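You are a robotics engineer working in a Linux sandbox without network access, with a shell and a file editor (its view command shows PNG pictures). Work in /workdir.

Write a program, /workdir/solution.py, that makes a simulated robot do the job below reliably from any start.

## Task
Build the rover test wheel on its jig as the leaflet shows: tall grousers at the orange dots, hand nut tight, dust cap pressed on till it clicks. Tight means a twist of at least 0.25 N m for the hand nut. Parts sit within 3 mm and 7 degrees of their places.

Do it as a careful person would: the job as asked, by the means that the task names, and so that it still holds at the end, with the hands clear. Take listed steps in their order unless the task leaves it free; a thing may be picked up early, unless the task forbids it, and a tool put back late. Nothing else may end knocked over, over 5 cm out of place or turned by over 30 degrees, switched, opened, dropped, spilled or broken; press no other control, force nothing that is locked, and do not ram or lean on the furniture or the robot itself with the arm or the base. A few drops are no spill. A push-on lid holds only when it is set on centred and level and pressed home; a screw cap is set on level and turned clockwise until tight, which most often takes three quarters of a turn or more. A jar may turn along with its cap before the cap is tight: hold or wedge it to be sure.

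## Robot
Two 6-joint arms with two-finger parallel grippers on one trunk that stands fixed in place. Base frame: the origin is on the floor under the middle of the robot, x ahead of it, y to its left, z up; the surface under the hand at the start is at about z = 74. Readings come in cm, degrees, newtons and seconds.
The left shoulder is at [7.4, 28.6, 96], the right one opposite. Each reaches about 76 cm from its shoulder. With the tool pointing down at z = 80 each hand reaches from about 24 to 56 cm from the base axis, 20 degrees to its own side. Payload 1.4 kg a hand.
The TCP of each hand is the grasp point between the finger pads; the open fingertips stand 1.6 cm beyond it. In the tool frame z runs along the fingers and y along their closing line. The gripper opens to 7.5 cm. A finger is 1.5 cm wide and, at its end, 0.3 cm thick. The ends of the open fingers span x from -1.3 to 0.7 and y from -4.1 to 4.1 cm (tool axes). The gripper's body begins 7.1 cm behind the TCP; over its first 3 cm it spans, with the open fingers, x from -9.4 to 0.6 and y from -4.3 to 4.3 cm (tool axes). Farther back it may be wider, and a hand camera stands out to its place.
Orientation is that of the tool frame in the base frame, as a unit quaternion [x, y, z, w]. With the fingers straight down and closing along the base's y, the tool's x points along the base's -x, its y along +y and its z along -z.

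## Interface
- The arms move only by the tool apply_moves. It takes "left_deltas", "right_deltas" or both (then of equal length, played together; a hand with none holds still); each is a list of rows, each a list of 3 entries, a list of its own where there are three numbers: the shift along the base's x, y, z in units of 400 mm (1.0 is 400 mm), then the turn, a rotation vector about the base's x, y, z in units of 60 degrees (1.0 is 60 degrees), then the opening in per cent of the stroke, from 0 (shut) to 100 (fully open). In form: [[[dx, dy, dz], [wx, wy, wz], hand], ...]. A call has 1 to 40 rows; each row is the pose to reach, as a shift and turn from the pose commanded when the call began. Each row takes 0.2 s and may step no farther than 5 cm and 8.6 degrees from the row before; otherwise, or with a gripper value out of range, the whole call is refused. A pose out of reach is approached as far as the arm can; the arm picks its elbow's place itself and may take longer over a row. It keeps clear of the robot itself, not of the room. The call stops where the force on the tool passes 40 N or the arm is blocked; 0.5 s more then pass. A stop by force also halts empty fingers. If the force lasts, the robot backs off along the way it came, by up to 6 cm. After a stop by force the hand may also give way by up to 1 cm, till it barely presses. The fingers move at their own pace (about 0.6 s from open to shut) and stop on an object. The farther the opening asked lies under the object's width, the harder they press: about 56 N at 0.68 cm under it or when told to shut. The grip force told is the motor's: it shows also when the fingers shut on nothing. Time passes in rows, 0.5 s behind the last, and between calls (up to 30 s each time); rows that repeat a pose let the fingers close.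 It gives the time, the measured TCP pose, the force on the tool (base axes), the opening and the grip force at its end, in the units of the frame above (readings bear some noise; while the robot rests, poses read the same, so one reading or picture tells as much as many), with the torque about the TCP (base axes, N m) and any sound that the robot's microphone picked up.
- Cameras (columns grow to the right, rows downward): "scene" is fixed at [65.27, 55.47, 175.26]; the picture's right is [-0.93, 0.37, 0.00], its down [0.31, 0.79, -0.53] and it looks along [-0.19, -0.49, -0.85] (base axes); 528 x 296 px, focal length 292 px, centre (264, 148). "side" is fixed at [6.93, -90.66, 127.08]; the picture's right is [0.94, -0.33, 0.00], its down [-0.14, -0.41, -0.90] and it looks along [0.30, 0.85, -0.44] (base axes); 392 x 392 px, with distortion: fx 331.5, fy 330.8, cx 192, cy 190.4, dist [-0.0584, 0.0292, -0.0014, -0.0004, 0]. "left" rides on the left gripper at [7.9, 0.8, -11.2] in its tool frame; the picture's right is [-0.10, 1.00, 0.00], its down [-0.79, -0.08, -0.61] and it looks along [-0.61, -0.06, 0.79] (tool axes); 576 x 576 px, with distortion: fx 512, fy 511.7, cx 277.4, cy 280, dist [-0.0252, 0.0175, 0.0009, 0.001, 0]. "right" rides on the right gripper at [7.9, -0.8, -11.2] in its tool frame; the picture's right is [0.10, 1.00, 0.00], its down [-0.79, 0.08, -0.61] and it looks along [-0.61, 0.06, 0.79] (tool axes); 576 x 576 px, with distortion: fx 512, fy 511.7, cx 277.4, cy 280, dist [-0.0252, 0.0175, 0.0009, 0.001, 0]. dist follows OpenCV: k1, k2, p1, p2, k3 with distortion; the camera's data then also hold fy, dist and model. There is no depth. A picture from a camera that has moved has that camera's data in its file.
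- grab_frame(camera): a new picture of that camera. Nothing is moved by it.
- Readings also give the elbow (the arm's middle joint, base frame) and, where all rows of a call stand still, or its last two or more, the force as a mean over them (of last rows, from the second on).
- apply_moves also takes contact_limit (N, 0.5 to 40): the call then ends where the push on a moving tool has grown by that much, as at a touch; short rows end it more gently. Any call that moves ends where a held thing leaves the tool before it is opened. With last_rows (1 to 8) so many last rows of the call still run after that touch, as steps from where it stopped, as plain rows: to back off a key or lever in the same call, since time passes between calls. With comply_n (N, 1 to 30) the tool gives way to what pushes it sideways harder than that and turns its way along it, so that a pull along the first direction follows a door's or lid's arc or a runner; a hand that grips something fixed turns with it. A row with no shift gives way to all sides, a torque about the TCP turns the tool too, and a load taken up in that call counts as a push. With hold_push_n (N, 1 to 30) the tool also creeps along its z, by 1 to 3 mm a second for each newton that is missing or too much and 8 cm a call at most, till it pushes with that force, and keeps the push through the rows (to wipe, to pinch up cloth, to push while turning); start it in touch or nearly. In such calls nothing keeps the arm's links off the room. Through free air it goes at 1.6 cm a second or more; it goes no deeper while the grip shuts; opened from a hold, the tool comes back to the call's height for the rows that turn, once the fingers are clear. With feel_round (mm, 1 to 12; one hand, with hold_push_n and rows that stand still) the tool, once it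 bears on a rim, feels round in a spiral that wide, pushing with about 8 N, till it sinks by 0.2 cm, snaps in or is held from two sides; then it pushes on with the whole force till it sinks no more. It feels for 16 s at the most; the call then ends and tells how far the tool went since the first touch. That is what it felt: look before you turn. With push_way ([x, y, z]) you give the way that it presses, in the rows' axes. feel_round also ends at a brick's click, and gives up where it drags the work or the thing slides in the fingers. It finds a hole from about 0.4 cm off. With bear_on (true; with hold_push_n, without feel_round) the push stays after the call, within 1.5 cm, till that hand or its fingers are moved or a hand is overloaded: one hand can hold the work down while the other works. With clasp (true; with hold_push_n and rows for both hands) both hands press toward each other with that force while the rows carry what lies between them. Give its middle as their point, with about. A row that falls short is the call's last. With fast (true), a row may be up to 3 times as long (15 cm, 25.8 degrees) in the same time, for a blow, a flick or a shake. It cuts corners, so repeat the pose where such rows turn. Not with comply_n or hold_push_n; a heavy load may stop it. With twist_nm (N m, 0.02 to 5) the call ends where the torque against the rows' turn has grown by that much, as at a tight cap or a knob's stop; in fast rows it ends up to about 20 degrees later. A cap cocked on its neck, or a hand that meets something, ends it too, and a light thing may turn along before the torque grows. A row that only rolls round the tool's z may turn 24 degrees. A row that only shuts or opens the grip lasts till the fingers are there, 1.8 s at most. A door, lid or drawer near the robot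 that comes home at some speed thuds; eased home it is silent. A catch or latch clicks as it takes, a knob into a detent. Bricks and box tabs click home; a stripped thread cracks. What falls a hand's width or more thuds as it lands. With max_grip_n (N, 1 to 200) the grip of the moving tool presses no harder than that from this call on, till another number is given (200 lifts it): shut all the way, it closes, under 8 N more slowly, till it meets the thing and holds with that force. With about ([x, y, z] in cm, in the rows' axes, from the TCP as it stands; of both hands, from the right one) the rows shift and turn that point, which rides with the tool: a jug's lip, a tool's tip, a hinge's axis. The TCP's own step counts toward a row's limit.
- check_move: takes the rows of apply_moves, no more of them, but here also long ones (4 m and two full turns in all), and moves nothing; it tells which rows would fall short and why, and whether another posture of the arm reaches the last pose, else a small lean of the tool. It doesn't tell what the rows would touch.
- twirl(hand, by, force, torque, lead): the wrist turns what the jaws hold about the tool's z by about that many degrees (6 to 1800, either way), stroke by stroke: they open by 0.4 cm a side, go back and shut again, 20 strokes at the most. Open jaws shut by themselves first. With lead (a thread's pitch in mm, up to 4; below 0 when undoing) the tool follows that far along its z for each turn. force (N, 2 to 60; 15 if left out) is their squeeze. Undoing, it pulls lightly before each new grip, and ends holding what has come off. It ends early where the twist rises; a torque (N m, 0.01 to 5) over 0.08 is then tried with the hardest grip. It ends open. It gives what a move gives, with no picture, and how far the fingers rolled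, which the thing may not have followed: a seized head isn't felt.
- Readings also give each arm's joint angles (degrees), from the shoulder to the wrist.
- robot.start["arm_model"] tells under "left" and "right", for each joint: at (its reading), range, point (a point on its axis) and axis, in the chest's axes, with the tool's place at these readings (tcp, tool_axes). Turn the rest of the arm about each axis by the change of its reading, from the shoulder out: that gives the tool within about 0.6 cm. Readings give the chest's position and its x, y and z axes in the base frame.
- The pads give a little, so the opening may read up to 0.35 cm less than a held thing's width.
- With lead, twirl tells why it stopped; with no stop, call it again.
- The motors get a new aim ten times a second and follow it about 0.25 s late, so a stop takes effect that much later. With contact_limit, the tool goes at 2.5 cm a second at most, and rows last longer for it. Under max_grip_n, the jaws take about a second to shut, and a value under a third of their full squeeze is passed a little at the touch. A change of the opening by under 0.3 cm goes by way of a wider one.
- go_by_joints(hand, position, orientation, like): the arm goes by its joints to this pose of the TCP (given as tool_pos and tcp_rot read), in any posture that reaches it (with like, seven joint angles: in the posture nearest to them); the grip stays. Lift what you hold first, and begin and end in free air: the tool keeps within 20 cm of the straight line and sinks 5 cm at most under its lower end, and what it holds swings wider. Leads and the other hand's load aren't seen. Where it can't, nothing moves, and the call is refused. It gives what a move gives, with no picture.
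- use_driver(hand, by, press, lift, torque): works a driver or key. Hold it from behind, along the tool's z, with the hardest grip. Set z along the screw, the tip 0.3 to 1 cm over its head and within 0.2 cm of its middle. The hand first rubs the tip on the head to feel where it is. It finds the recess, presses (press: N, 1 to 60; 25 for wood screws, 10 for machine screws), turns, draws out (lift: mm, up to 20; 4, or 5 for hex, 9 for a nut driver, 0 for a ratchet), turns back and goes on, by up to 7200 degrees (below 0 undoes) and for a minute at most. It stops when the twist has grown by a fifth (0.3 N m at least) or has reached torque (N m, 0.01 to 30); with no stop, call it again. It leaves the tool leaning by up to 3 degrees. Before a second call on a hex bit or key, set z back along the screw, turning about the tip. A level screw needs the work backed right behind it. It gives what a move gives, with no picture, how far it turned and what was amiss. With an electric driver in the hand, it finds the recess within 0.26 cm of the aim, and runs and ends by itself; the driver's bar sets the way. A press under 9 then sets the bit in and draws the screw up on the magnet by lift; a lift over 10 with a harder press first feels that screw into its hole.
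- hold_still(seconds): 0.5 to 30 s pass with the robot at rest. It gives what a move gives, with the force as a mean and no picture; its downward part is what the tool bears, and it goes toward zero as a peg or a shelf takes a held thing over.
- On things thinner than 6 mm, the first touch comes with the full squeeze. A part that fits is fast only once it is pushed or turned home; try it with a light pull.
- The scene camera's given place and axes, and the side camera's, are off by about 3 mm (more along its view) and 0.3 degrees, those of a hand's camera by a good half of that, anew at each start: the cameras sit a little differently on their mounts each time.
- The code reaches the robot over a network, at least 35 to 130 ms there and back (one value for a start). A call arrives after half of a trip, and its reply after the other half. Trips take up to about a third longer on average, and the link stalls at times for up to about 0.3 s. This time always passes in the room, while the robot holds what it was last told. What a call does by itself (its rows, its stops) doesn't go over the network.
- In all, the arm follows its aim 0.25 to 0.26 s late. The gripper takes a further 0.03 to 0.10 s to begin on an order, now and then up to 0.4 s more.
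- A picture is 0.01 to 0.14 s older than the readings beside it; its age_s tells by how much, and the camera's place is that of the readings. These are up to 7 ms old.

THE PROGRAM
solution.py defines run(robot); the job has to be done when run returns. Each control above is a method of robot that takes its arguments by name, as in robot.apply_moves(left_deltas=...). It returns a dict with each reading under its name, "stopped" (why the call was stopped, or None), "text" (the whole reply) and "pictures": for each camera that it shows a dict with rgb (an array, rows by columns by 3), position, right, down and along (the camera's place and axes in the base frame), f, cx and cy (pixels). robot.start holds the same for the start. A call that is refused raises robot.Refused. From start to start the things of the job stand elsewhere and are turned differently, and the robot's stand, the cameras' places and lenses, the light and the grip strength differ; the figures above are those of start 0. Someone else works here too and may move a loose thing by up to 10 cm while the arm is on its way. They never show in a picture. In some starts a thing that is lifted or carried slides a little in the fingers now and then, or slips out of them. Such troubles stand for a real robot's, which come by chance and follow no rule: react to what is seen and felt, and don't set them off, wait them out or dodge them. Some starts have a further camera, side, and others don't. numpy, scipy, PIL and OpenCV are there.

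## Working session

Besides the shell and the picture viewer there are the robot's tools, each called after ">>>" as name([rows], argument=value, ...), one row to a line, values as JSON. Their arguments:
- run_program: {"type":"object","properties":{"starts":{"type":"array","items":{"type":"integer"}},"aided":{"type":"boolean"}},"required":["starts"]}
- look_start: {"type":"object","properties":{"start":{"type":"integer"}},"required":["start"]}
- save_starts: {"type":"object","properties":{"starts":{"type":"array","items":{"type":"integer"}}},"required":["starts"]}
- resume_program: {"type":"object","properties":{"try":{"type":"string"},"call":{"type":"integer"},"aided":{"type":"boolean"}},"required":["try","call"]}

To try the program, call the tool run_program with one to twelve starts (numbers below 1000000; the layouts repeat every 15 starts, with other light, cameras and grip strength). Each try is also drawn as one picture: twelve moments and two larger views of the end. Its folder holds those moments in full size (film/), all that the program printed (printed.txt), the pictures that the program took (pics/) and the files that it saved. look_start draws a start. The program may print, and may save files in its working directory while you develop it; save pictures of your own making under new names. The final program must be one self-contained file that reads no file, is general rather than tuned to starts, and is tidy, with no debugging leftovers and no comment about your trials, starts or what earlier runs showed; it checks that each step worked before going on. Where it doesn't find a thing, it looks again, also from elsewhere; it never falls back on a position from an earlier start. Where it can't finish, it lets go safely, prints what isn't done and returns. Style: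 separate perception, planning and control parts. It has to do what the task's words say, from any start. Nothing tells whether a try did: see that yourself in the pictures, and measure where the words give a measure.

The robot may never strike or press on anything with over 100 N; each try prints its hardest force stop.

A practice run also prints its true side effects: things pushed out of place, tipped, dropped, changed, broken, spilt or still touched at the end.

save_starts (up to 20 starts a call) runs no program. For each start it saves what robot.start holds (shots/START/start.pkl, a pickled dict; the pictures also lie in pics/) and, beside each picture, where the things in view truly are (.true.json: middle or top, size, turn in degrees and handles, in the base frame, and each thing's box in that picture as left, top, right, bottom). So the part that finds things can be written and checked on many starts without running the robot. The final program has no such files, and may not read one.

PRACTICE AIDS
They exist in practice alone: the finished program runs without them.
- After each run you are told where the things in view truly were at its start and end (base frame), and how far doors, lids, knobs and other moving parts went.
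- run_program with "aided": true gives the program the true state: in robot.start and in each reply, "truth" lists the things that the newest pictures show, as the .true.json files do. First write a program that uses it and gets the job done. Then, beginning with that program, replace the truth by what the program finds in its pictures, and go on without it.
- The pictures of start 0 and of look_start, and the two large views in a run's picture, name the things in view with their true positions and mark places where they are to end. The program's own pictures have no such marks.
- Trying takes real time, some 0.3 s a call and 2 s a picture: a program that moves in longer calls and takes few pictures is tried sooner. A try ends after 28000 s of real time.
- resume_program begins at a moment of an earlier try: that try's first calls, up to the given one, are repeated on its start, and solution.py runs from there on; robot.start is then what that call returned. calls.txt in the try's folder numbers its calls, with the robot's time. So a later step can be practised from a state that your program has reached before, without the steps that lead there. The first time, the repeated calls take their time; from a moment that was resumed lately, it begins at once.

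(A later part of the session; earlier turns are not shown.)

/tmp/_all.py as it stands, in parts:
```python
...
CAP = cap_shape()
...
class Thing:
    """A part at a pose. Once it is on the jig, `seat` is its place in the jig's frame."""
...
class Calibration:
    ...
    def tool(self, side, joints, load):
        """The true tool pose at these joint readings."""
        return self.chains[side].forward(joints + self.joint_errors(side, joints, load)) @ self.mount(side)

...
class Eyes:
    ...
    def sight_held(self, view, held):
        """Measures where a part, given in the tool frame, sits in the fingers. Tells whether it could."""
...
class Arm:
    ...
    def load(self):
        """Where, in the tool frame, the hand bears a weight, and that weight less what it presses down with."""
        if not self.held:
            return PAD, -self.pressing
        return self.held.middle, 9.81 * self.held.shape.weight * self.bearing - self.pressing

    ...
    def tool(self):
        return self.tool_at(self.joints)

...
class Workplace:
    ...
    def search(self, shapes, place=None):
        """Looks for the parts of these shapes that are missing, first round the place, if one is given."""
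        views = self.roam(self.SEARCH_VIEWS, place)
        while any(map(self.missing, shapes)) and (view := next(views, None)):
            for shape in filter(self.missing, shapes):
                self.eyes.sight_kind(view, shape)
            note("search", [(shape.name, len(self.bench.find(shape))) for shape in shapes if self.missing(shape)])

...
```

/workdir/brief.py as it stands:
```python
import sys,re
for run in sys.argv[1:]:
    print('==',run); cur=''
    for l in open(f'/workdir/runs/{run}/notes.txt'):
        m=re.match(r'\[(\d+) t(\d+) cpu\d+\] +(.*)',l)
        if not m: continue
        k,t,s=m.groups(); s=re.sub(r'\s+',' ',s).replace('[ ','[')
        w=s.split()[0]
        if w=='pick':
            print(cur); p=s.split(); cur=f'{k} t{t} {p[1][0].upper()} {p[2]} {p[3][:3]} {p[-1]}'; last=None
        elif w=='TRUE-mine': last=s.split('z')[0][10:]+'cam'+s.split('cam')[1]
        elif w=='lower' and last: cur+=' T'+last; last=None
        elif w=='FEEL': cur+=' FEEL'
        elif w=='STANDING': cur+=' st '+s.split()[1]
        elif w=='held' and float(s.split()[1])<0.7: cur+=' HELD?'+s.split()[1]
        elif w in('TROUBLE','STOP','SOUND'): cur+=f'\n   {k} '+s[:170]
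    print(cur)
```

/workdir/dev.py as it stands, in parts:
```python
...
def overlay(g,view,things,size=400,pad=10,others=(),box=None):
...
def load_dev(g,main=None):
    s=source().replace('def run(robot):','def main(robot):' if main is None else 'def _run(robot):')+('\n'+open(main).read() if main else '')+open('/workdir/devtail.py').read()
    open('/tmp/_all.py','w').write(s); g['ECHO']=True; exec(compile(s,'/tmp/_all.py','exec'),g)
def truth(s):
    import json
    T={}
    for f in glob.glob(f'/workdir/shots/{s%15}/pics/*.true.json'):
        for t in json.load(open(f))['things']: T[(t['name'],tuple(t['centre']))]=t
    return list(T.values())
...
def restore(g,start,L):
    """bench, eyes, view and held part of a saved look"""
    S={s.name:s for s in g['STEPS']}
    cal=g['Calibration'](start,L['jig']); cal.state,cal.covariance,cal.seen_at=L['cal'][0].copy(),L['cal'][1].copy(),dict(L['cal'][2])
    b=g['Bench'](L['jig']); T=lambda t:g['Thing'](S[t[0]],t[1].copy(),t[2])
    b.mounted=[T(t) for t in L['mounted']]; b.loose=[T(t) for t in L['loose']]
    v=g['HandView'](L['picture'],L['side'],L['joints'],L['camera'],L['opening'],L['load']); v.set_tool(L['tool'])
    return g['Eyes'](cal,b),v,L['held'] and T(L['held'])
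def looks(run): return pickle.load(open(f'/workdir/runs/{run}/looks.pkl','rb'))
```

View /workdir/runs/018_start27/film.png

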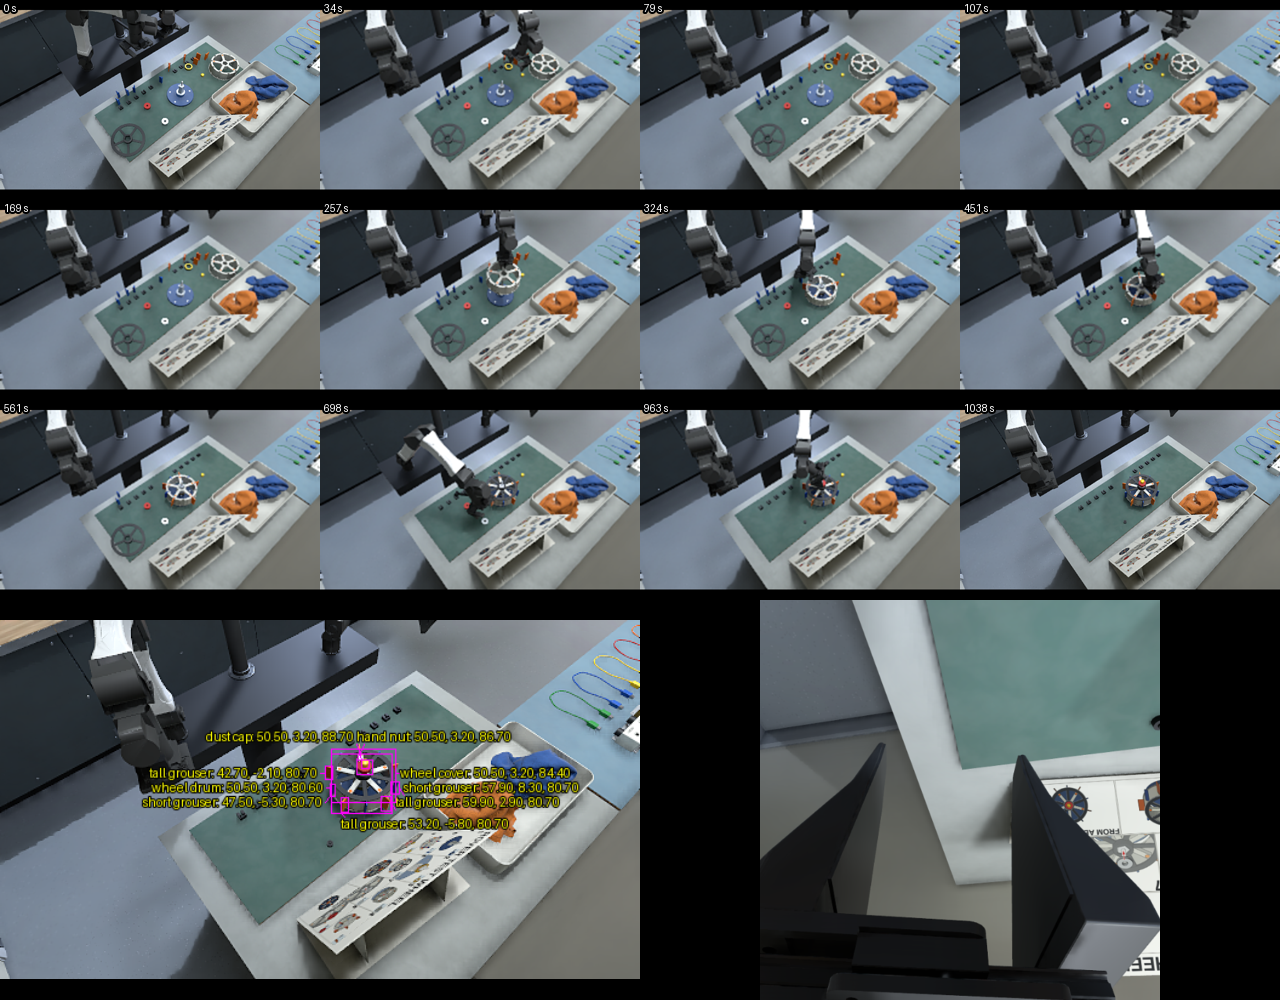

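```bash
cd /workdir && python - <<'EOF'
import pickle
st,log=pickle.load(open('runs/018_start27/log.pkl','rb'))
last=None
for k,(n,kw,r) in enumerate(log):
    for t in r.get('truth') or []:
        if t['name']=='short grouser' and abs(t['centre'][0]-41.5)<1 and abs(t['centre'][1]-3.4)<1: last=(k,t['centre'])
print(last,len(log))
EOF
awk -F'[][ ]' '$2>=234 && $2<=275' runs/018_start7/notes.txt | cut -c1-170; python brief.py 018_start5 018_start18 018_start27 | cut -c1-200
```

```text
(457, [41.5, 3.5, 80.7]) 458
[234 t498 cpu94]   holders 0.00 0.00 [0. 0. 0. 0. 0. 0.]
[234 t498 cpu95] pick left short grouser [ 40.43 -27.32  78.07] change [ 0.13  0.17  0.14 -0.46 -0.03  0.84] cost 1.31 seat
[237 t505 cpu95]  miss [-0.21 -0.16  0.03] width 2.02 2.10
[239 t506 cpu95]   held 0.94 117.00 [-0.   -0.02  0.11 -0.11  0.01 -0.63]
[241 t512 cpu95]   held 0.96 119.00 [-0.01 -0.01 -0.   -0.02  0.02 -0.75]
[241 t512 cpu95]   wheel 0.86 145.00 20
[241 t512 cpu95]     surprise 0.70
[241 t512 cpu95]   TRUE-mine [0.05 0.07 0.07] z 87.00 tilt 0 cam [-0.04 -0.98 -0.19]
[241 t512 cpu95]   err [ 0.07  0.09 -0.09  0.47  0.08 -0.78]
[243 t514 cpu95]   held 0.96 119.00 [-0.    0.05 -0.   -0.99  0.01 -0.52]
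[243 t514 cpu95]   wheel 0.83 152.00 20
[243 t514 cpu95]     surprise 1.13
[243 t514 cpu95]   TRUE-mine [0.03 0.11 0.03] z 86.80 tilt 1 cam [-0.03 -0.98 -0.18]
[243 t514 cpu95]   err [-0.05  0.04 -0.34 -1.17  0.09 -0.62]
[244 t517 cpu95]  lower 4.40 [ 0.18 -0.22  1.03 -0.93 -0.41 -0.14]
[245 t522 cpu95]  FEEL (0.25, 0.5) [ 0.37 -0.49  1.06 -1.34 -1.06 -0.22]
[246 t523 cpu95]  lower 4.40 [ 0.37 -0.49  1.07 -1.34 -1.06 -0.22]
[247 t529 cpu95]  FEEL (0.5, 0.8) [ 0.61 -0.14  0.33 -0.31 -1.18  0.24]
[248 t530 cpu95]  lower 4.40 [ 0.42 -0.22  0.26 -0.4  -1.22 -0.08]
[249 t532 cpu96]  lower 2.40 [ 0.54 -0.23  0.57 -0.42 -1.17  0.  ]
[252 t534 cpu96]   wheel 0.94 132.00 20
[252 t534 cpu96]     surprise 1.71
[252 t534 cpu96]   seated short grouser (0.12, 12.0, array([-0.03,  0.01,  2.58,  0.01, -0.88, -0.61]))
[254 t538 cpu96]   wheel 0.83 128.00 20
[254 t538 cpu96]     surprise 1.81
[254 t538 cpu97]   seated short grouser (0.2, 19.0, array([ 0.15,  0.05,  3.66, -0.08,  0.45,  0.45]))
[256 t543 cpu97]   wheel 0.92 159.00 20
[256 t543 cpu97]     surprise 1.38
[256 t543 cpu98]   seated short grouser (0.17, 16.0, array([-0.  ,  0.02,  4.93,  0.32, -0.24, -2.43]))
[258 t546 cpu98]   wheel 0.95 148.00 20
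[258 t546 cpu98]     surprise 0.44
[258 t546 cpu98]   seated short grouser (0.18, 17.0, array([-0.03, -0.07,  4.86,  0.47, -0.37, -2.26]))
[258 t546 cpu98]  STANDING None
[260 t551 cpu98]     surprise 0.63
[260 t551 cpu98]   holders 1.00 101.00 [-0.01 -0.01  0.02 -0.03 -0.   -0.  ]
[260 t551 cpu99] search [('short grouser', 1)]
[262 t554 cpu99]     surprise 0.15
[262 t554 cpu99]   holders 0.97 115.00 [ 0.    0.01 -0.    0.01 -0.    0.  ]
[262 t554 cpu99] search [('short grouser', 1)]
[264 t558 cpu99]   holders 0.00 0.00 [-0.  0.  0.  0.  0. -0.]
[264 t558 cpu99] search [('short grouser', 1)]
[266 t562 cpu99]     surprise 2.22
[266 t562 cpu99]   holders 0.96 162.00 [-0.01  0.02 -0.01  0.02 -0.02 -0.01]
[266 t562 cpu99] search [('short grouser', 1)]
[268 t567 cpu100]     surprise 4.54
[268 t567 cpu100]   holders 0.98 206.00 [-0.01  0.02  0.02 -0.07  0.01 -0.04]
[268 t567 cpu100] search [('short grouser', 1)]
[270 t573 cpu100]   holders 0.00 0.00 [0. 0. 0. 0. 0. 0.]
[270 t573 cpu100] search [('short grouser', 1)]
[272 t578 cpu101]     surprise 2.12
[272 t578 cpu101]   holders 0.99 220.00 [-0.02  0.    0.02 -0.04 -0.01 -0.02]
[272 t578 cpu101] search [('short grouser', 1)]
[275 t587 cpu101]     surprise 2.37
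[275 t587 cpu101]   holders 0.95 200.00 [-0.01 -0.04  0.02  0.04 -0.04  0.03]
[275 t587 cpu101] search [('short grouser', 1)]
== 018_start5

52 t171 L hub spa seat T[-0.07 0.01 0.01] cam [0.92 -0.06 -0.38] st 0.05
71 t211 L wheel dru seat T[0. 0.09 -0.03] cam [-0.84 0.04 -0.54] st -0.00
87 t238 L tall gro seat T[-0.03 -0.02 -0.1 ] cam [0.05 0.77 -0.64] st 0.08
103 t264 L tall gro seat T[-0.22 -0. -0.11] cam [-0.62 0.03 -0.78] st 0.01
122 t300 R tall gro seat T[-0.08 -0.08 0.14] cam [-0.05 0.76 -0.64] st 0.04
137 t326 L tall gro seat T[-0.02 -0.02 0.09] cam [-0.06 -0.76 -0.64] st -0.01
153 t352 L tall gro stage
167 t384 R tall gro seat T[-0.06 -0.03 0.07] cam [0.95 0.07 -0.29] st -0.07
189 t425 R short gro seat T[0.01 0.17 0.06] cam [0.05 -0.85 -0.53] st -0.09
204 t456 L short gro seat T[-0. 0. -0.06] cam [0.03 0.9 -0.44] FEEL FEEL st 0.13
225 t498 L short gro seat T[-0.01 0.06 -0.04] cam [-0.04 -0.89 -0.45] st -0.12
243 t531 R short gro seat T[0.18 -0.07 0.11] cam [-0.66 -0.04 -0.75] st 0.03
259 t558 R short gro seat T[-0.08 -0.13 0.08] cam [-0.06 0.9 -0.44] st 0.03
275 t584 R wheel cov seat T[-0.08 0.04 -0.02] cam [0.62 0.51 -0.6 ] st -0.00
291 t610 R washer [58 seat T[0.05 0.03 -0.11] cam [0.83 0.04 -0.56] st 0.09
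308 t637 R hand nut seat T[-0.05 0.03 -0.02] cam [0.88 0.04 -0.47] st 0.07
   328 STOP stopped in row 3 (right hand): the torque grew by the amount asked; the commanded pose is now the measured one []
   384 STOP stopped in row 16 (right hand): the torque grew by the amount asked; the commanded pose is now the measured one []
   396 STOP stopped in row 14 (right hand): the held thing left the tool; the commanded pose is now the measured one []
   397 TROUBLE the fingers missed the nut st 0.02
416 t926 L dust cap seat HELD?0.68 HELD?0.61
   428 SOUND ['heard: snap'] T[0.18 -0.03 -0.25] cam [0.86 -0.05 -0.5 ] st 0.20
== 018_start18

60 t179 L hub spa seat HELD?0.69 T[0.02 0.02 0.02] cam [0.97 -0.05 -0.22] st 0.11
82 t224 L wheel dru seat T[-0.01 0.08 0.13] cam [-0.85 0.03 -0.53] st -0.00
98 t250 L tall gro seat T[-0.05 -0.04 0.08] cam [-0.04 -0.76 -0.65] st 0.05
113 t279 R tall gro seat T[-0.09 -0.08 0.15] cam [-0.05 0.6 -0.8 ] st 0.13
131 t309 R tall gro seat T[-0. -0.03 0.05] cam [-0.52 -0.05 -0.85] st 0.03
152 t347 L tall gro seat T[-0.06 0.01 -0.05] cam [-0.04 -0.59 -0.81] st 0.27
172 t384 R tall gro seat T[-0.02 0.07 0.07] cam [0.8 0.05 -0.59] st -0.19
191 t415 R short gro seat T[0.02 -0.12 0.04] cam [-0.05 0.59 -0.8 ] st -0.45
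207 t442 R short gro seat T[-0.05 -0.05 0.08] cam [-0.04 0.67 -0.74] st -0.44
223 t470 R short gro seat T[0.01 -0.07 -0.03] cam [0.07 -0.41 -0.91] st 0.07
240 t509 R short gro stage
254 t541 L short gro stage
267 t567 L short gro seat T[0.07 -0.05 0.09] cam [-0.73 0.05 -0.68] st 0.18
287 t606 R short gro stage
301 t636 L short gro stage
314 t659 L short gro seat T[-0.01 -0.04 -0.06] cam [-0.05 -0.84 -0.54] st 0.28
332 t691 R wheel cov seat T[-0.01 0.03 -0.06] cam [0.74 0.29 -0.6 ] st 0.00
350 t719 R washer [51 seat T[0.06 0.05 -0.1 ] cam [0.82 0.04 -0.57] st 0.08
366 t742 R hand nut seat T[0.08 0.03 -0.14] cam [0.81 0.04 -0.58] st 0.17
   398 STOP stopped in row 3 (right hand): the torque grew by the amount asked; the commanded pose is now the measured one []
   427 STOP stopped in row 13 (right hand): the torque grew by the amount asked; the commanded pose is now the measured one [] st 0.14
462 t996 L dust cap seat T[0.09 0.04 -0.17] cam [0.81 -0.04 -0.59]
   476 SOUND ['heard: snap'] st 0.25
== 018_start27

52 t173 L hub spa seat
   52 TROUBLE the hub spacer has moved
57 t186 R hub spa seat
   57 TROUBLE the hub spacer has moved
62 t200 L hub spa seat
   62 TROUBLE the hub spacer has moved
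66 t207 L hub spa seat T[-0. -0.05 -0.57] cam [0.34 -0.06 -0.94] st 0.05
85 t244 L wheel dru seat T[-0.05 0.06 -0.17] cam [-0.85 0.04 -0.52] st 0.00
103 t275 L tall gro seat T[-0.05 -0.08 -0.08] cam [-0.05 -0.77 -0.64] st -0.00
119 t301 L tall gro seat T[0. 0.01 -0.13] cam [0.05 0.67 -0.74] st 0.03
136 t335 R tall gro seat T[0.02 -0.15 0.04] cam [-0.07 0.77 -0.64] st -0.05
157 t378 L tall gro seat T[-0.01 0.01 0.02] cam [-0.04 -0.61 -0.79] st 0.21
171 t403 L tall gro seat T[0.02 -0.07 0.03] cam [0.91 -0.04 -0.41] FEEL FEEL T[-0.12 0.06 0.01] cam [0.91 -0.04 -0.41] FEEL st 0.04
198 t461 L short gro seat T[-0.06 -0.05 -0.12] cam [0.04 0.81 -0.58] st 0.11
217 t497 L short gro seat T[-0.01 0.13 -0.12] cam [0.03 0.69 -0.72] st 0.22
237 t531 L short gro seat T[0.02 0.05 0. ] cam [-0.74 0.06 -0.67] st 0.00
254 t566 R short gro seat T[-0.03 -0.18 0.06] cam [-0.05 0.9 -0.42] st 0.05
273 t602 R short gro stage
287 t633 L short gro seat T[-0.01 0.03 -0.05] cam [-0.05 -0.9 -0.44] st -0.05
305 t665 R wheel cov seat HELD?0.68 HELD?0.69 T[-0.06 -0.01 0.05] cam [0.47 0.74 -0.49] st 0.00
323 t698 R washer [57 seat T[0.03 0.05 -0.09] cam [0.9 0.05 -0.44] st 0.09
343 t733 R hand nut seat T[-0.11 0.01 -0.09] cam [0.88 0.05 -0.48] st 0.14 st 0.05
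439 t1004 L dust cap seat T[0.13 0.03 -0.18] cam [0.81 -0.05 -0.59] FEEL
   453 SOUND ['heard: snap'] st 0.25
```

```bash
cd /workdir && cat > ins.py <<'EOF'
import sys,re,glob
import numpy as np
np.set_printoptions(precision=2,suppress=True,linewidth=200,sign=' ',floatmode='fixed')
vec=lambda s:np.array(re.search(r'\[([^\]]*)\]',s).group(1).split(),float)
rows=[]
for run in sys.argv[1:]:
    name=None;T=None
    for l in open(f'runs/{run}/notes.txt'):
        m=re.match(r'\[(\d+) t(\d+) cpu\d+\] +(.*)',l)
        if not m: continue
        k,t,s=m.groups(); w=s.split()
        if w[0]=='pick': name=w[1][0]+' '+w[2]; g='grouser' in s
        if w[0]=='TRUE-mine': T=vec(s); cam=vec(s.split('cam')[1])
        if w[0]=='err': err=vec(s)
        if w[0]=='lower' and g and T is not None and w[1]=='4.40':
            e=vec(s); rows.append((e[2]>0.6,run[4:],k,name,cam,T,err,e)); T=None
for r in sorted(rows,key=lambda r:(r[0],round(r[4][0]),round(r[4][1]))):
    print('MISS' if r[0] else '    ',r[1][5:],r[2],r[3],'cam',r[4],'T',r[5][:2],'err',r[6][[0,1,3,4,5]],'low',r[7][:3])
EOF
python ins.py 018_start5 018_start7 018_start18 018_start24 018_start25 018_start27 | sed 's/  */ /g'
```

```text
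 5 113 l tall cam [-0.62 0.03 -0.78] T [-0.22 -0.00] err [-0.01 0.05 -0.29 -0.05 -0.02] low [ 0.07 -0.02 0.02]
 5 251 r short cam [-0.66 -0.04 -0.75] T [ 0.18 -0.07] err [-0.01 -0.08 0.18 -0.48 -0.81] low [-0.08 -0.04 0.17]
 7 148 l tall cam [-0.63 0.04 -0.78] T [-0.05 0.10] err [ 0.02 0.00 -0.27 -0.22 0.21] low [-0.07 0.03 0.12]
 7 210 l short cam [-0.76 0.09 -0.64] T [ 0.08 -0.04] err [-0.06 0.03 -0.08 0.25 0.08] low [-0.03 0.01 -0.01]
 18 143 r tall cam [-0.52 -0.05 -0.85] T [-0.00 -0.03] err [-0.06 -0.05 0.03 0.26 0.03] low [-0.02 -0.04 0.13]
 18 278 l short cam [-0.73 0.05 -0.68] T [ 0.07 -0.05] err [ 0.02 -0.00 0.03 -0.10 -0.19] low [-0.01 0.03 0.05]
 24 116 l tall cam [-0.73 0.05 -0.68] T [ 0.01 -0.06] err [-0.07 0.04 0.07 -0.11 0.12] low [-0.03 -0.04 0.12]
 25 116 l tall cam [-0.72 0.06 -0.69] T [-0.01 0.06] err [ 0.04 -0.06 -0.49 -0.25 0.56] low [-0.01 0.00 0.20]
 27 245 l short cam [-0.74 0.06 -0.67] T [ 0.02 0.05] err [ 0.00 -0.02 0.58 -0.13 -0.89] low [-0.13 0.17 0.23]
 5 147 l tall cam [-0.06 -0.76 -0.64] T [-0.02 -0.02] err [ 0.03 -0.05 -0.19 0.00 -0.01] low [ 0.01 -0.00 0.00]
 5 197 r short cam [ 0.05 -0.85 -0.53] T [ 0.01 0.17] err [ 0.07 0.03 -0.01 -0.16 0.09] low [-0.00 -0.06 -0.05]
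 5 236 l short cam [-0.04 -0.89 -0.45] T [-0.01 0.06] err [-0.03 -0.01 -0.00 0.20 0.02] low [-0.04 0.04 0.17]
 7 97 l tall cam [-0.07 -0.77 -0.64] T [-0.02 0.03] err [ 0.00 -0.01 0.11 0.02 0.22] low [ 0.02 -0.02 -0.08]
 7 228 l short cam [-0.04 -0.91 -0.41] T [ 0.03 0.18] err [ 0.06 0.01 -0.04 -0.33 -0.17] low [-0.02 -0.02 0.09]
 18 106 l tall cam [-0.04 -0.76 -0.65] T [-0.05 -0.04] err [-0.06 0.03 -0.24 -0.14 0.07] low [ 0.04 0.03 0.02]
 18 163 l tall cam [-0.04 -0.59 -0.81] T [-0.06 0.01] err [ 0.01 0.02 0.10 0.22 -0.18] low [-0.03 -0.03 0.22]
 18 325 l short cam [-0.05 -0.84 -0.54] T [-0.01 -0.04] err [-0.02 0.01 0.11 0.09 -0.09] low [-0.10 0.05 -0.01]
 24 96 l tall cam [-0.06 -0.76 -0.65] T [-0.01 0.05] err [-0.04 0.06 -0.28 0.24 -0.03] low [ 0.01 -0.01 0.22]
 24 193 r short cam [ 0.04 -0.76 -0.65] T [ 0.01 0.00] err [-0.00 -0.05 -0.08 -0.05 -0.05] low [-0.02 -0.08 0.01]
 24 222 l short cam [-0.04 -0.68 -0.73] T [ 0.04 0.02] err [ 0.01 0.07 0.40 0.28 1.09] low [-0.09 -0.08 0.09]
 24 291 l short cam [-0.07 -0.98 -0.19] T [ 0.00 0.10] err [-0.05 -0.01 -0.16 -0.02 -0.13] low [ 0.06 -0.04 0.14]
 25 138 l tall cam [-0.05 -0.83 -0.55] T [-0.05 0.05] err [-0.03 0.06 0.27 -0.09 -0.01] low [ 0.02 -0.07 -0.16]
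 25 216 r short cam [ 0.04 -0.77 -0.63] T [ 0.01 0.08] err [-0.02 -0.02 -0.03 0.10 0.22] low [-0.11 -0.06 -0.15]
 25 233 r short cam [ 0.05 -0.69 -0.72] T [ 0.01 -0.08] err [-0.05 0.01 -0.15 0.09 0.07] low [ 0.04 -0.06 0.15]
 25 252 l short cam [-0.06 -0.96 -0.26] T [-0.06 0.01] err [-0.01 0.07 0.14 0.09 -0.13] low [ 0.02 0.01 0.11]
 27 113 l tall cam [-0.05 -0.77 -0.64] T [-0.05 -0.08] err [-0.03 -0.03 0.08 -0.15 -0.08] low [ 0.07 0.03 0.01]
 27 165 l tall cam [-0.04 -0.61 -0.79] T [-0.01 0.01] err [-0.02 -0.07 -0.16 -0.07 0.07] low [ 0.01 -0.08 0.34]
 27 298 l short cam [-0.05 -0.90 -0.44] T [-0.01 0.03] err [-0.03 -0.00 -0.04 0.06 0.04] low [ 0.05 -0.03 0.26]
 18 234 r short cam [ 0.07 -0.41 -0.91] T [ 0.01 -0.07] err [ 0.06 -0.00 0.08 -0.27 0.15] low [-0.01 -0.07 0.08]
 5 97 l tall cam [ 0.05 0.77 -0.64] T [-0.03 -0.02] err [ 0.07 0.03 0.21 0.02 -0.50] low [ 0.01 -0.02 -0.01]
 5 130 r tall cam [-0.05 0.76 -0.64] T [-0.08 -0.08] err [-0.07 -0.00 -0.12 0.09 0.13] low [-0.02 0.05 0.15]
 5 269 r short cam [-0.06 0.90 -0.44] T [-0.08 -0.13] err [ 0.02 0.06 0.12 0.19 0.02] low [-0.04 0.06 0.23]
 7 113 l tall cam [ 0.05 0.61 -0.79] T [-0.07 -0.11] err [-0.01 -0.06 -0.23 0.19 0.43] low [-0.06 -0.02 0.10]
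 7 131 r tall cam [-0.05 0.89 -0.45] T [-0.04 -0.19] err [-0.00 -0.02 -0.00 -0.03 -0.17] low [-0.06 0.04 0.15]
 7 181 r short cam [-0.07 0.76 -0.64] T [ 0.00 -0.14] err [-0.05 0.01 -0.00 -0.21 -0.04] low [-0.01 0.04 0.17]
 7 365 r short cam [-0.05 0.94 -0.33] T [-0.06 -0.06] err [-0.03 -0.03 0.16 -0.10 0.08] low [-0.07 0.03 -0.08]
 18 125 r tall cam [-0.05 0.60 -0.80] T [-0.09 -0.08] err [-0.07 -0.04 -0.01 0.05 0.07] low [-0.10 0.02 0.25]
 18 201 r short cam [-0.05 0.59 -0.80] T [ 0.02 -0.12] err [-0.06 -0.02 -0.12 0.05 0.27] low [ 0.01 0.07 0.06]
 18 217 r short cam [-0.04 0.67 -0.74] T [-0.05 -0.05] err [-0.01 -0.06 -0.19 -0.01 0.51] low [-0.03 0.09 0.17]
 24 134 l tall cam [ 0.04 0.65 -0.76] T [-0.00 0.03] err [ 0.07 -0.01 -0.22 -0.14 0.37] low [-0.05 0.02 0.21]
 24 176 r tall cam [-0.05 0.84 -0.55] T [-0.09 -0.16] err [ 0.01 -0.07 0.33 0.00 0.63] low [ 0.00 0.06 -0.02]
 24 208 l short cam [ 0.06 0.74 -0.67] T [-0.01 -0.17] err [-0.03 0.04 -1.21 -0.08 -0.07] low [-0.05 0.04 -0.28]
 24 351 r short cam [-0.03 0.95 -0.31] T [-0.01 -0.01] err [ 0.03 -0.03 0.01 -0.16 -0.13] low [-0.00 0.07 0.19]
 25 101 r tall cam [-0.08 0.77 -0.63] T [-0.02 0.01] err [ 0.03 0.00 -0.03 -0.11 -0.04] low [-0.06 0.05 0.11]
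 25 154 l tall cam [ 0.05 0.83 -0.55] T [ 0.02 0.05] err [-0.03 0.04 -0.09 0.21 0.03] low [ 0.01 -0.05 0.13]
 25 200 r short cam [-0.06 0.78 -0.63] T [-0.02 -0.13] err [ 0.01 0.07 0.11 -0.22 -0.59] low [-0.05 -0.02 -0.08]
 25 366 r short cam [-0.07 0.85 -0.52] T [ 0.00 -0.21] err [-0.04 -0.01 0.05 0.22 0.15] low [ 0.01 0.01 -0.08]
 27 129 l tall cam [ 0.05 0.67 -0.74] T [ 0.00 0.01] err [ 0.05 0.01 -0.18 0.07 -0.18] low [-0.07 0.07 0.42]
 27 150 r tall cam [-0.07 0.77 -0.64] T [ 0.02 -0.15] err [-0.03 -0.09 0.08 -0.28 -0.08] low [-0.08 0.01 -0.12]
 27 211 l short cam [ 0.04 0.81 -0.58] T [-0.06 -0.05] err [ 0.02 -0.06 -0.21 0.05 0.05] low [ 0.01 0.02 -0.03]
 27 231 l short cam [ 0.03 0.69 -0.72] T [-0.01 0.13] err [ 0.04 -0.08 0.13 -0.12 0.10] low [ 0.03 -0.05 0.04]
 27 267 r short cam [-0.05 0.90 -0.42] T [-0.03 -0.18] err [-0.05 0.02 -0.04 -0.19 -0.02] low [-0.05 0.13 0.20]
 5 181 r tall cam [ 0.95 0.07 -0.29] T [-0.06 -0.03] err [-0.09 0.07 -0.06 0.07 -0.10] low [ 0.03 0.01 0.15]
 7 164 l tall cam [ 0.87 -0.05 -0.49] T [-0.12 0.12] err [ 0.05 0.03 -0.00 0.20 0.52] low [ 0.12 0.04 0.55]
 18 183 r tall cam [ 0.80 0.05 -0.59] T [-0.02 0.07] err [-0.01 -0.04 0.15 -0.00 0.21] low [-0.03 0.07 0.08]
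 24 148 l tall cam [ 0.90 -0.05 -0.42] T [-0.11 0.14] err [-0.07 0.02 -0.11 0.73 0.14] low [ 0.15 0.08 0.46]
 25 182 r tall cam [ 0.94 0.05 -0.35] T [-0.10 -0.02] err [ 0.05 -0.06 -0.15 0.06 -0.07] low [-0.02 -0.01 -0.01]
MISS 7 199 l short cam [-0.74 0.04 -0.68] T [-0.22 0.04] err [ 0.05 0.02 0.07 0.01 -0.02] low [ 0.02 0.04 1.03]
MISS 7 244 l short cam [-0.03 -0.98 -0.18] T [ 0.03 0.11] err [-0.05 0.04 -1.17 0.09 -0.62] low [ 0.18 -0.22 1.03]
MISS 24 239 l short cam [-0.06 -0.84 -0.53] T [-0.04 0.11] err [-0.05 0.01 -0.18 -0.20 -0.02] low [ 0.07 -0.21 1.09]
MISS 24 252 l short cam [-0.06 -0.84 -0.54] T [ 0.02 0.19] err [ 0.02 0.05 0.01 -0.30 -0.20] low [ 0.10 -0.15 1.13]
MISS 24 266 l short cam [-0.06 -0.84 -0.53] T [ 0.01 0.26] err [-0.09 0.05 0.04 0.15 0.08] low [ 0.18 -0.04 1.09]
MISS 5 215 l short cam [ 0.03 0.90 -0.44] T [-0.00 0.00] err [-0.07 0.02 -0.17 0.02 -0.25] low [ 0.12 0.54 1.12]
MISS 25 172 r tall cam [ 0.94 0.05 -0.34] T [-0.06 -0.02] err [-0.03 0.03 -0.21 -0.01 -0.15] low [ 0.24 0.30 1.06]
MISS 27 181 l tall cam [ 0.91 -0.04 -0.41] T [ 0.02 -0.07] err [ 0.00 0.07 0.14 0.14 0.14] low [ 0.46 -0.24 1.16]
MISS 27 191 l tall cam [ 0.91 -0.04 -0.41] T [-0.12 0.06] err [ 0.05 0.06 0.11 -0.17 0.28] low [ 0.05 0.06 0.83]
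```

```bash
cd /workdir && cat > depth.py <<'EOF'
import sys,re,glob,collections
import numpy as np
np.set_printoptions(precision=2,suppress=True,linewidth=200,floatmode='fixed')
vec=lambda s:np.array(re.search(r'\[([^\]]*)\]',s).group(1).split(),float)
D=collections.defaultdict(list)
for run in sys.argv[1:]:
    T=None;done=True
    for l in open(f'runs/{run}/notes.txt'):
        m=re.match(r'\[(\d+) t(\d+) cpu\d+\] +(.*)',l)
        if not m: continue
        k,t,s=m.groups(); w=s.split()
        if w[0]=='pick': name=w[2]; side=w[1][0]; H=[]; done=False; T=None
        if w[0]=='held': H.append(vec(s))
        if w[0]=='TRUE-mine': T=vec(s); cam=vec(s.split('cam')[1]); tilt=float(s.split('tilt')[1].split()[0]); n=len(H)
        if w[0]=='lower' and T is not None and not done:
            done=True; S=np.sum(H[:n],0); kind=name+('' if name not in('tall','short') else ' y' if abs(cam[1])>.3 else ' x')
            D[kind].append((T@cam,(T+S[:3])@cam,(T+S[:3]-H[0][:3])@cam,tilt,S[3],S[4],S[5]))
for k,v in D.items():
    v=np.array(v); print(f'{k:8}',len(v),'now %.2f±%.2f  pick-only %.2f±%.2f  first-look %.2f±%.2f'%tuple(x for c in range(3) for x in (v[:,c].mean(),v[:,c].std())),'corr %.2f'%np.corrcoef(v[:,0],v[:,1])[0,1],'tilts',np.bincount(v[:,3].astype(int)),'rot sd',v[:,4:].std(0))
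EOF
python depth.py 018_start5 018_start7 018_start18 018_start24 018_start25 018_start27; echo; python depth.py 015_start1 015_start8 015_start3 015_start5; cat bias.py
```

```text
hub      6 now 0.00±0.25  pick-only 0.08±0.19  first-look 0.02±0.22 corr 0.95 tilts [3 1 2] rot sd [0.35 0.48 0.56]
wheel    12 now -0.00±0.06  pick-only -0.02±0.08  first-look -0.01±0.07 corr 0.88 tilts [11  1] rot sd [0.21 0.16 0.28]
tall y   19 now -0.04±0.09  pick-only 0.04±0.16  first-look -0.05±0.11 corr 0.68 tilts [ 6 12  1] rot sd [0.51 0.52 0.47]
tall x   11 now -0.02±0.10  pick-only -0.07±0.14  first-look -0.05±0.06 corr 0.12 tilts [8 2 0 0 0 0 0 0 0 0 0 0 0 0 0 0 0 0 0 0 0 0 0 0 0 0 0 0 0 0 0 0 0 0 0 0 0 0 0 0 0 0 0 0 0 0 0 0 0 0 0 0 0 0 0 0 0 0 0 0 0 0 0 0 0 0 0 0 0 0 0 0 0 0 0 0 0 0 0 0 0 0 0 0 0 0 0 0 0 0 0 0 0 0 0 0 0 0 0
 0 0 0 0 0 0 0 0 0 0 0 0 0 0 0 0 0 0 0 0 0 0 0 0 0 0 0 0 0 0 0 0 0 0 0 0 0 0 0 0 0 0 0 0 0 0 0 0 0 0 0 0 0 0 0 0 0 0 0 0 0 0 0 0 0 0 0 0 0 0 0 0 0 0 0 0 0 0 0 0 0 1] rot sd [0.25 3.84 0.83]
short y  27 now -0.05±0.09  pick-only 0.01±0.16  first-look -0.03±0.09 corr 0.66 tilts [ 8 16  1  0  0  0  0  0  0  0  0  0  0  0  0  0  0  0  0  0  0  0  0  0  0  0  0  0  0  0  0  0  0  0  0  0  0  0  0  0  0  0  0  0  0  0  0  0  0  0  0  0  0  0  0  0  0  0  0  0  0  0  0  0  0  0
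  0  0  0  0  0  0  0  0  0  0  0  0  0  0  0  0  0  0  0  0  0  0  0  0  0  0  0  0  0  0  0  0  0  0  0  0  0  0  0  0  0  0  0  0  0  0  0  0  0  0  0  0  0  0  0  0  0  0  0  0  0  0  0  0  0  0
  0  0  0  0  0  0  0  0  0  0  0  0  0  0  0  0  0  0  0  0  0  0  0  0  0  0  0  0  0  0  0  0  0  0  0  0  0  0  0  0  0  0  0  0  0  0  0  1  1] rot sd [0.59 0.58 0.77]
short x  4 now -0.02±0.17  pick-only -0.01±0.06  first-look -0.07±0.03 corr 0.51 tilts [2 1 0 0 0 0 0 0 0 0 0 0 0 0 0 0 0 0 0 0 0 0 0 0 0 0 0 0 0 0 0 0 0 0 0 0 0 0 0 0 0 0 0 0 0 0 0 0 0 0 0 0 0 0 0 0 0 0 0 0 0 0 0 0 0 0 0 0 0 0 0 0 0 0 0 0 0 0 0 0 0 0 0 0 0 0 0 0 0 0 0 0 0 0 0 0 0 0 0
 0 0 0 0 0 0 0 0 0 0 0 0 0 0 0 0 0 0 0 0 0 0 0 0 0 0 0 0 0 0 0 0 0 0 0 0 0 0 0 0 0 0 0 0 0 0 0 0 0 0 0 0 0 0 0 0 0 0 0 0 0 0 0 0 0 0 0 0 0 0 0 0 0 0 0 0 0 0 0 0 0 1] rot sd [0.47 1.13 0.26]
washer   6 now 0.06±0.06  pick-only 0.06±0.07  first-look 0.00±0.08 corr 0.38 tilts [4 2] rot sd [0.51 0.18 0.91]
hand     6 now 0.01±0.08  pick-only 0.20±0.10  first-look 0.02±0.07 corr 0.92 tilts [2 4] rot sd [0.17 0.15 0.14]
dust     6 now 0.20±0.11  pick-only 0.44±0.08  first-look 0.17±0.07 corr 0.41 tilts [0 5 0 1] rot sd [0.46 0.58 0.32]

hub      4 now -0.07±0.03  pick-only 0.06±0.06  first-look -0.05±0.02 corr 0.67 tilts [1 3] rot sd [0.28 0.27 0.45]
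wheel    6 now -0.01±0.04  pick-only 0.02±0.08  first-look -0.00±0.05 corr 0.40 tilts [3 3] rot sd [0.15 0.16 0.35]
tall y   11 now -0.02±0.06  pick-only 0.06±0.16  first-look -0.05±0.08 corr 0.77 tilts [5 6] rot sd [0.35 0.43 0.39]
tall x   8 now -0.00±0.08  pick-only -0.14±0.14  first-look -0.07±0.08 corr 0.13 tilts [4 3 0 0 0 0 0 0 0 0 0 0 0 0 0 0 0 0 0 0 0 0 0 0 0 0 0 0 0 0 0 0 0 0 0 0 0 0 0 0 0 0 0 0 0 0 0 0 0 0 0 0 0 0 0 0 0 0 0 0 0 0 0 0 0 0 0 0 0 0 0 0 0 0 0 0 0 0 0 0 0 0 0 0 0 0 0 0 0 0 0 0 0 0 0 0 0 0 0
 0 0 0 0 0 0 0 0 0 0 0 0 0 0 0 0 0 0 0 0 0 0 0 0 0 0 0 0 0 0 0 0 0 0 0 0 0 0 0 0 0 0 0 0 0 0 0 0 0 0 0 0 0 0 0 0 0 0 0 0 0 0 0 0 0 0 0 0 0 0 0 0 0 0 0 0 0 0 0 0 0 1] rot sd [0.38 0.97 1.19]
short y  10 now -0.10±0.07  pick-only -0.04±0.15  first-look -0.06±0.11 corr 0.72 tilts [3 7] rot sd [0.85 0.65 0.59]
short x  4 now -0.24±0.13  pick-only -0.07±0.13  first-look -0.11±0.09 corr -0.96 tilts [1 2 0 0 0 0 0 0 0 0 0 0 0 0 0 0 0 0 0 0 0 0 0 0 0 0 0 0 0 0 0 0 0 0 0 0 0 0 0 0 0 0 0 0 0 0 0 0 0 0 0 0 0 0 0 0 0 0 0 0 0 0 0 0 0 0 0 0 0 0 0 0 0 0 0 0 0 0 0 0 0 0 0 0 0 0 0 0 0 0 0 0 0 0 0 0 0 0 0
 0 0 0 0 0 0 0 0 0 0 0 0 0 0 0 0 0 0 0 0 0 0 0 0 0 0 0 0 0 0 0 0 0 0 0 0 0 0 0 0 0 0 0 0 0 0 0 0 0 0 0 0 0 0 0 0 0 0 0 0 0 0 0 0 0 0 0 0 0 0 0 0 0 0 0 0 0 0 0 0 0 1] rot sd [0.46 1.32 0.58]
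washer   2 now -0.04±0.02  pick-only 0.04±0.04  first-look -0.06±0.02 corr 1.00 tilts [1 1] rot sd [0.14 0.23 0.03]
hand     2 now -0.03±0.07  pick-only 0.22±0.01  first-look -0.03±0.04 corr -1.00 tilts [2] rot sd [0.20 0.12 0.01]
dust     2 now 0.20±0.09  pick-only 0.31±0.03  first-look 0.19±0.09 corr 1.00 tilts [0 0 1 1] rot sd [0.10 0.17 0.01]
import dev,sys,warnings,pickle; warnings.simplefilter('ignore')
def gather(g,runs):
    np=g['np']; D=[]
    for run in runs:
        st,LL=dev.looks(run); prior=None
        for L in LL:
            if not L['held']: prior=None; continue
            if prior is None: prior=L['held'][1]
            if not L['truth']: continue
            e,v,h=dev.restore(g,st,L); m=g['transform'](v.tool@h.pose,[h.shape.middle])[0]
            if np.linalg.norm((m-L['jig'][:3,3])[:2])>11 or m[2]<85.5: continue
            if h.shape is g['CAP'] and m[2]<89.6: continue
            T=[t for t in L['truth'] if h.shape.name in t['name']]
            if not T: continue
            t=min(T,key=lambda t:np.linalg.norm(m-t['centre']))
            if np.linalg.norm(m-t['centre'])>2.5: continue
            j=L['jig'][:3,3]; hub=np.array([min((45.5,50.5,55.5),key=lambda x:abs(x-j[0])),min((-6.8,-1.8,3.2,8.2),key=lambda y:abs(y-j[1])),75])
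            D.append((run,st,L,np.array(t['centre'])-hub,prior))
    return D
def errors(g,D,names=None,fresh=False):
    np=g['np']; R={}
    for run,st,L,true,prior in D:
        if names and not any(n in L['held'][0] for n in names): continue
        e,v,h=dev.restore(g,st,L)
        if fresh: h.pose=prior.copy()
        f=e.sight_held(v,h); e.sight_wheel(v,[g['Thing'](h.shape,v.tool@h.pose)])
        J=np.linalg.inv(e.bench.jig.pose); m=g['transform'](J@v.tool@h.pose,[h.shape.middle])[0]
        m0=g['transform'](J@v.tool@prior,[h.shape.middle])[0]
        cam=J@v.pose; ray=g['unit'](m-cam[:3,3]); side=g['unit'](np.cross(ray,[0,0,1])); B=np.array([ray,side,np.cross(side,ray)])
        R.setdefault(h.shape.name,[]).append([*(B@(true-m)),*(B@(true-m0)),f.support if f else 0,f.error if f else 0,np.degrees(np.arccos(abs((v.tool@h.pose)[2,2])))])
    return {k:np.array(v) for k,v in R.items()}
def report(R):
    import numpy as np
    for k,v in R.items(): print('%-14s n%3d fit'%(k,len(v)),np.median(v[:,:3],0),'sd',v[:,:3].std(0),'| prior',np.median(v[:,3:6],0),'sd',v[:,3:6].std(0),'| sup',v[:,6:].mean(0))
RUNS=['014_start0','014_start1','014_start2','014_start4']
if __name__=='__main__':
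    dev.load_dev(globals()); note=lambda *a:None
    report(errors(globals(),gather(globals(),sys.argv[1:] or RUNS)))
```

```bash
cd /workdir && cat looks.py; (for r in 018_start5 018_start7 018_start18; do python looks.py $r; done >/tmp/l1.txt 2>&1 &  for r in 018_start24 018_start25 018_start27; do python looks.py $r; done > /tmp/l2.txt 2>&1; wait); tail -n 3 /tmp/l1.txt /tmp/l2.txt
```

```text
import dev,sys,warnings,pickle,copy
warnings.simplefilter('ignore')
# looks.py RUN : replays the run with its own solution.py and saves the state at each picture as plain data
RUN=sys.argv[1]
ECHO=True; exec(compile(open(f'runs/{RUN}/solution.py').read(),'sol','exec')); note=lambda *a:None
rep=dev.Replay(RUN); OUT=[]; JOB=[]
init=Job.__init__
def ini(s,robot): JOB.append(s); init(s,robot)
Job.__init__=ini
pic=Link.picture; LAST={}
def picture(s,c): LAST['p']=pic(s,c); return LAST['p']
Link.picture=picture
look=Arm.look
def lk(s):
    v=look(s); b=JOB[0].bench
    th=lambda t:(t.shape.name,t.pose.copy(),t.seat)
    OUT.append(dict(k=rep.k,picture=LAST['p'],side=s.side,joints=v.joints,camera=v.camera,opening=v.opening,load=v.load,tool=v.tool,
        held=s.held and th(s.held),mounted=[th(t) for t in b.mounted],loose=[th(t) for t in b.loose],jig=b.jig.pose.copy(),
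        cal=(s.calibration.state.copy(),s.calibration.covariance.copy(),dict(s.calibration.seen_at)),truth=s.link.readings.get('truth')))
    return v
Arm.look=lk
try: main(rep)
except (dev.Done,Trouble): pass
pickle.dump((rep.start,OUT),open(f'runs/{RUN}/looks.pkl','wb')); print(RUN,len(OUT))
==> /tmp/l1.txt <==
018_start7 146
The wheel is built: the hand nut bore 0.49 N m and the dust cap clicked.
018_start18 123

==> /tmp/l2.txt <==
018_start25 146
The wheel is built: the hand nut bore 0.79 N m and the dust cap clicked.
018_start27 112
```

```bash
cd /workdir && cat > /tmp/c.py <<'EOF'
import dev,bias,warnings,cv2; warnings.simplefilter('ignore')
dev.load_dev(globals()); note=lambda *a:None
R=['018_start5','018_start7','018_start18','018_start24','018_start25','018_start27']
ims=[]
for run in R:
    st,LL=dev.looks(run)
    L=[L for L in LL if L['held'] and L['held'][0]=='dust cap'][1]
    e,v,h=dev.restore(globals(),st,L); f=e.sight_held(v,h)
    ims.append(dev.overlay(globals(),v,[Thing(CAP,v.tool@h.pose)],400,15)); print(L['opening'],f.support)
cv2.imwrite('cap1.png',np.vstack([np.hstack(ims[:3]),np.hstack(ims[3:])]))
t=[t for t in dev.truth(0) if 'cap' in t['name']]; print(t)
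EOF
python /tmp/c.py 2>&1 | tail -8 || true; cp /tmp/c.py c_tmp.py; python c_tmp.py | tail -8
```

```text
1.87 0.676923076923077
1.87 0.6857142857142857
1.86 0.8787878787878788
1.87 0.8688524590163934
1.87 0.7547169811320755
1.89 0.8095238095238095
[{'name': 'dust cap', 'centre': [38.0, 11.7, 75.8], 'size': [2.0, 2.0, 1.7], 'yaw': 94.0, 'tilt': 0, 'foot_top_z': [75.0, 76.7], 'box': [359, 154, 388, 185]}]
1.87 0.676923076923077
1.87 0.6857142857142857
1.86 0.8787878787878788
1.87 0.8688524590163934
1.87 0.7547169811320755
1.89 0.8095238095238095
[{'name': 'dust cap', 'centre': [38.0, 11.7, 75.8], 'size': [2.0, 2.0, 1.7], 'yaw': 94.0, 'tilt': 0, 'foot_top_z': [75.0, 76.7], 'box': [359, 154, 388, 185]}]
```

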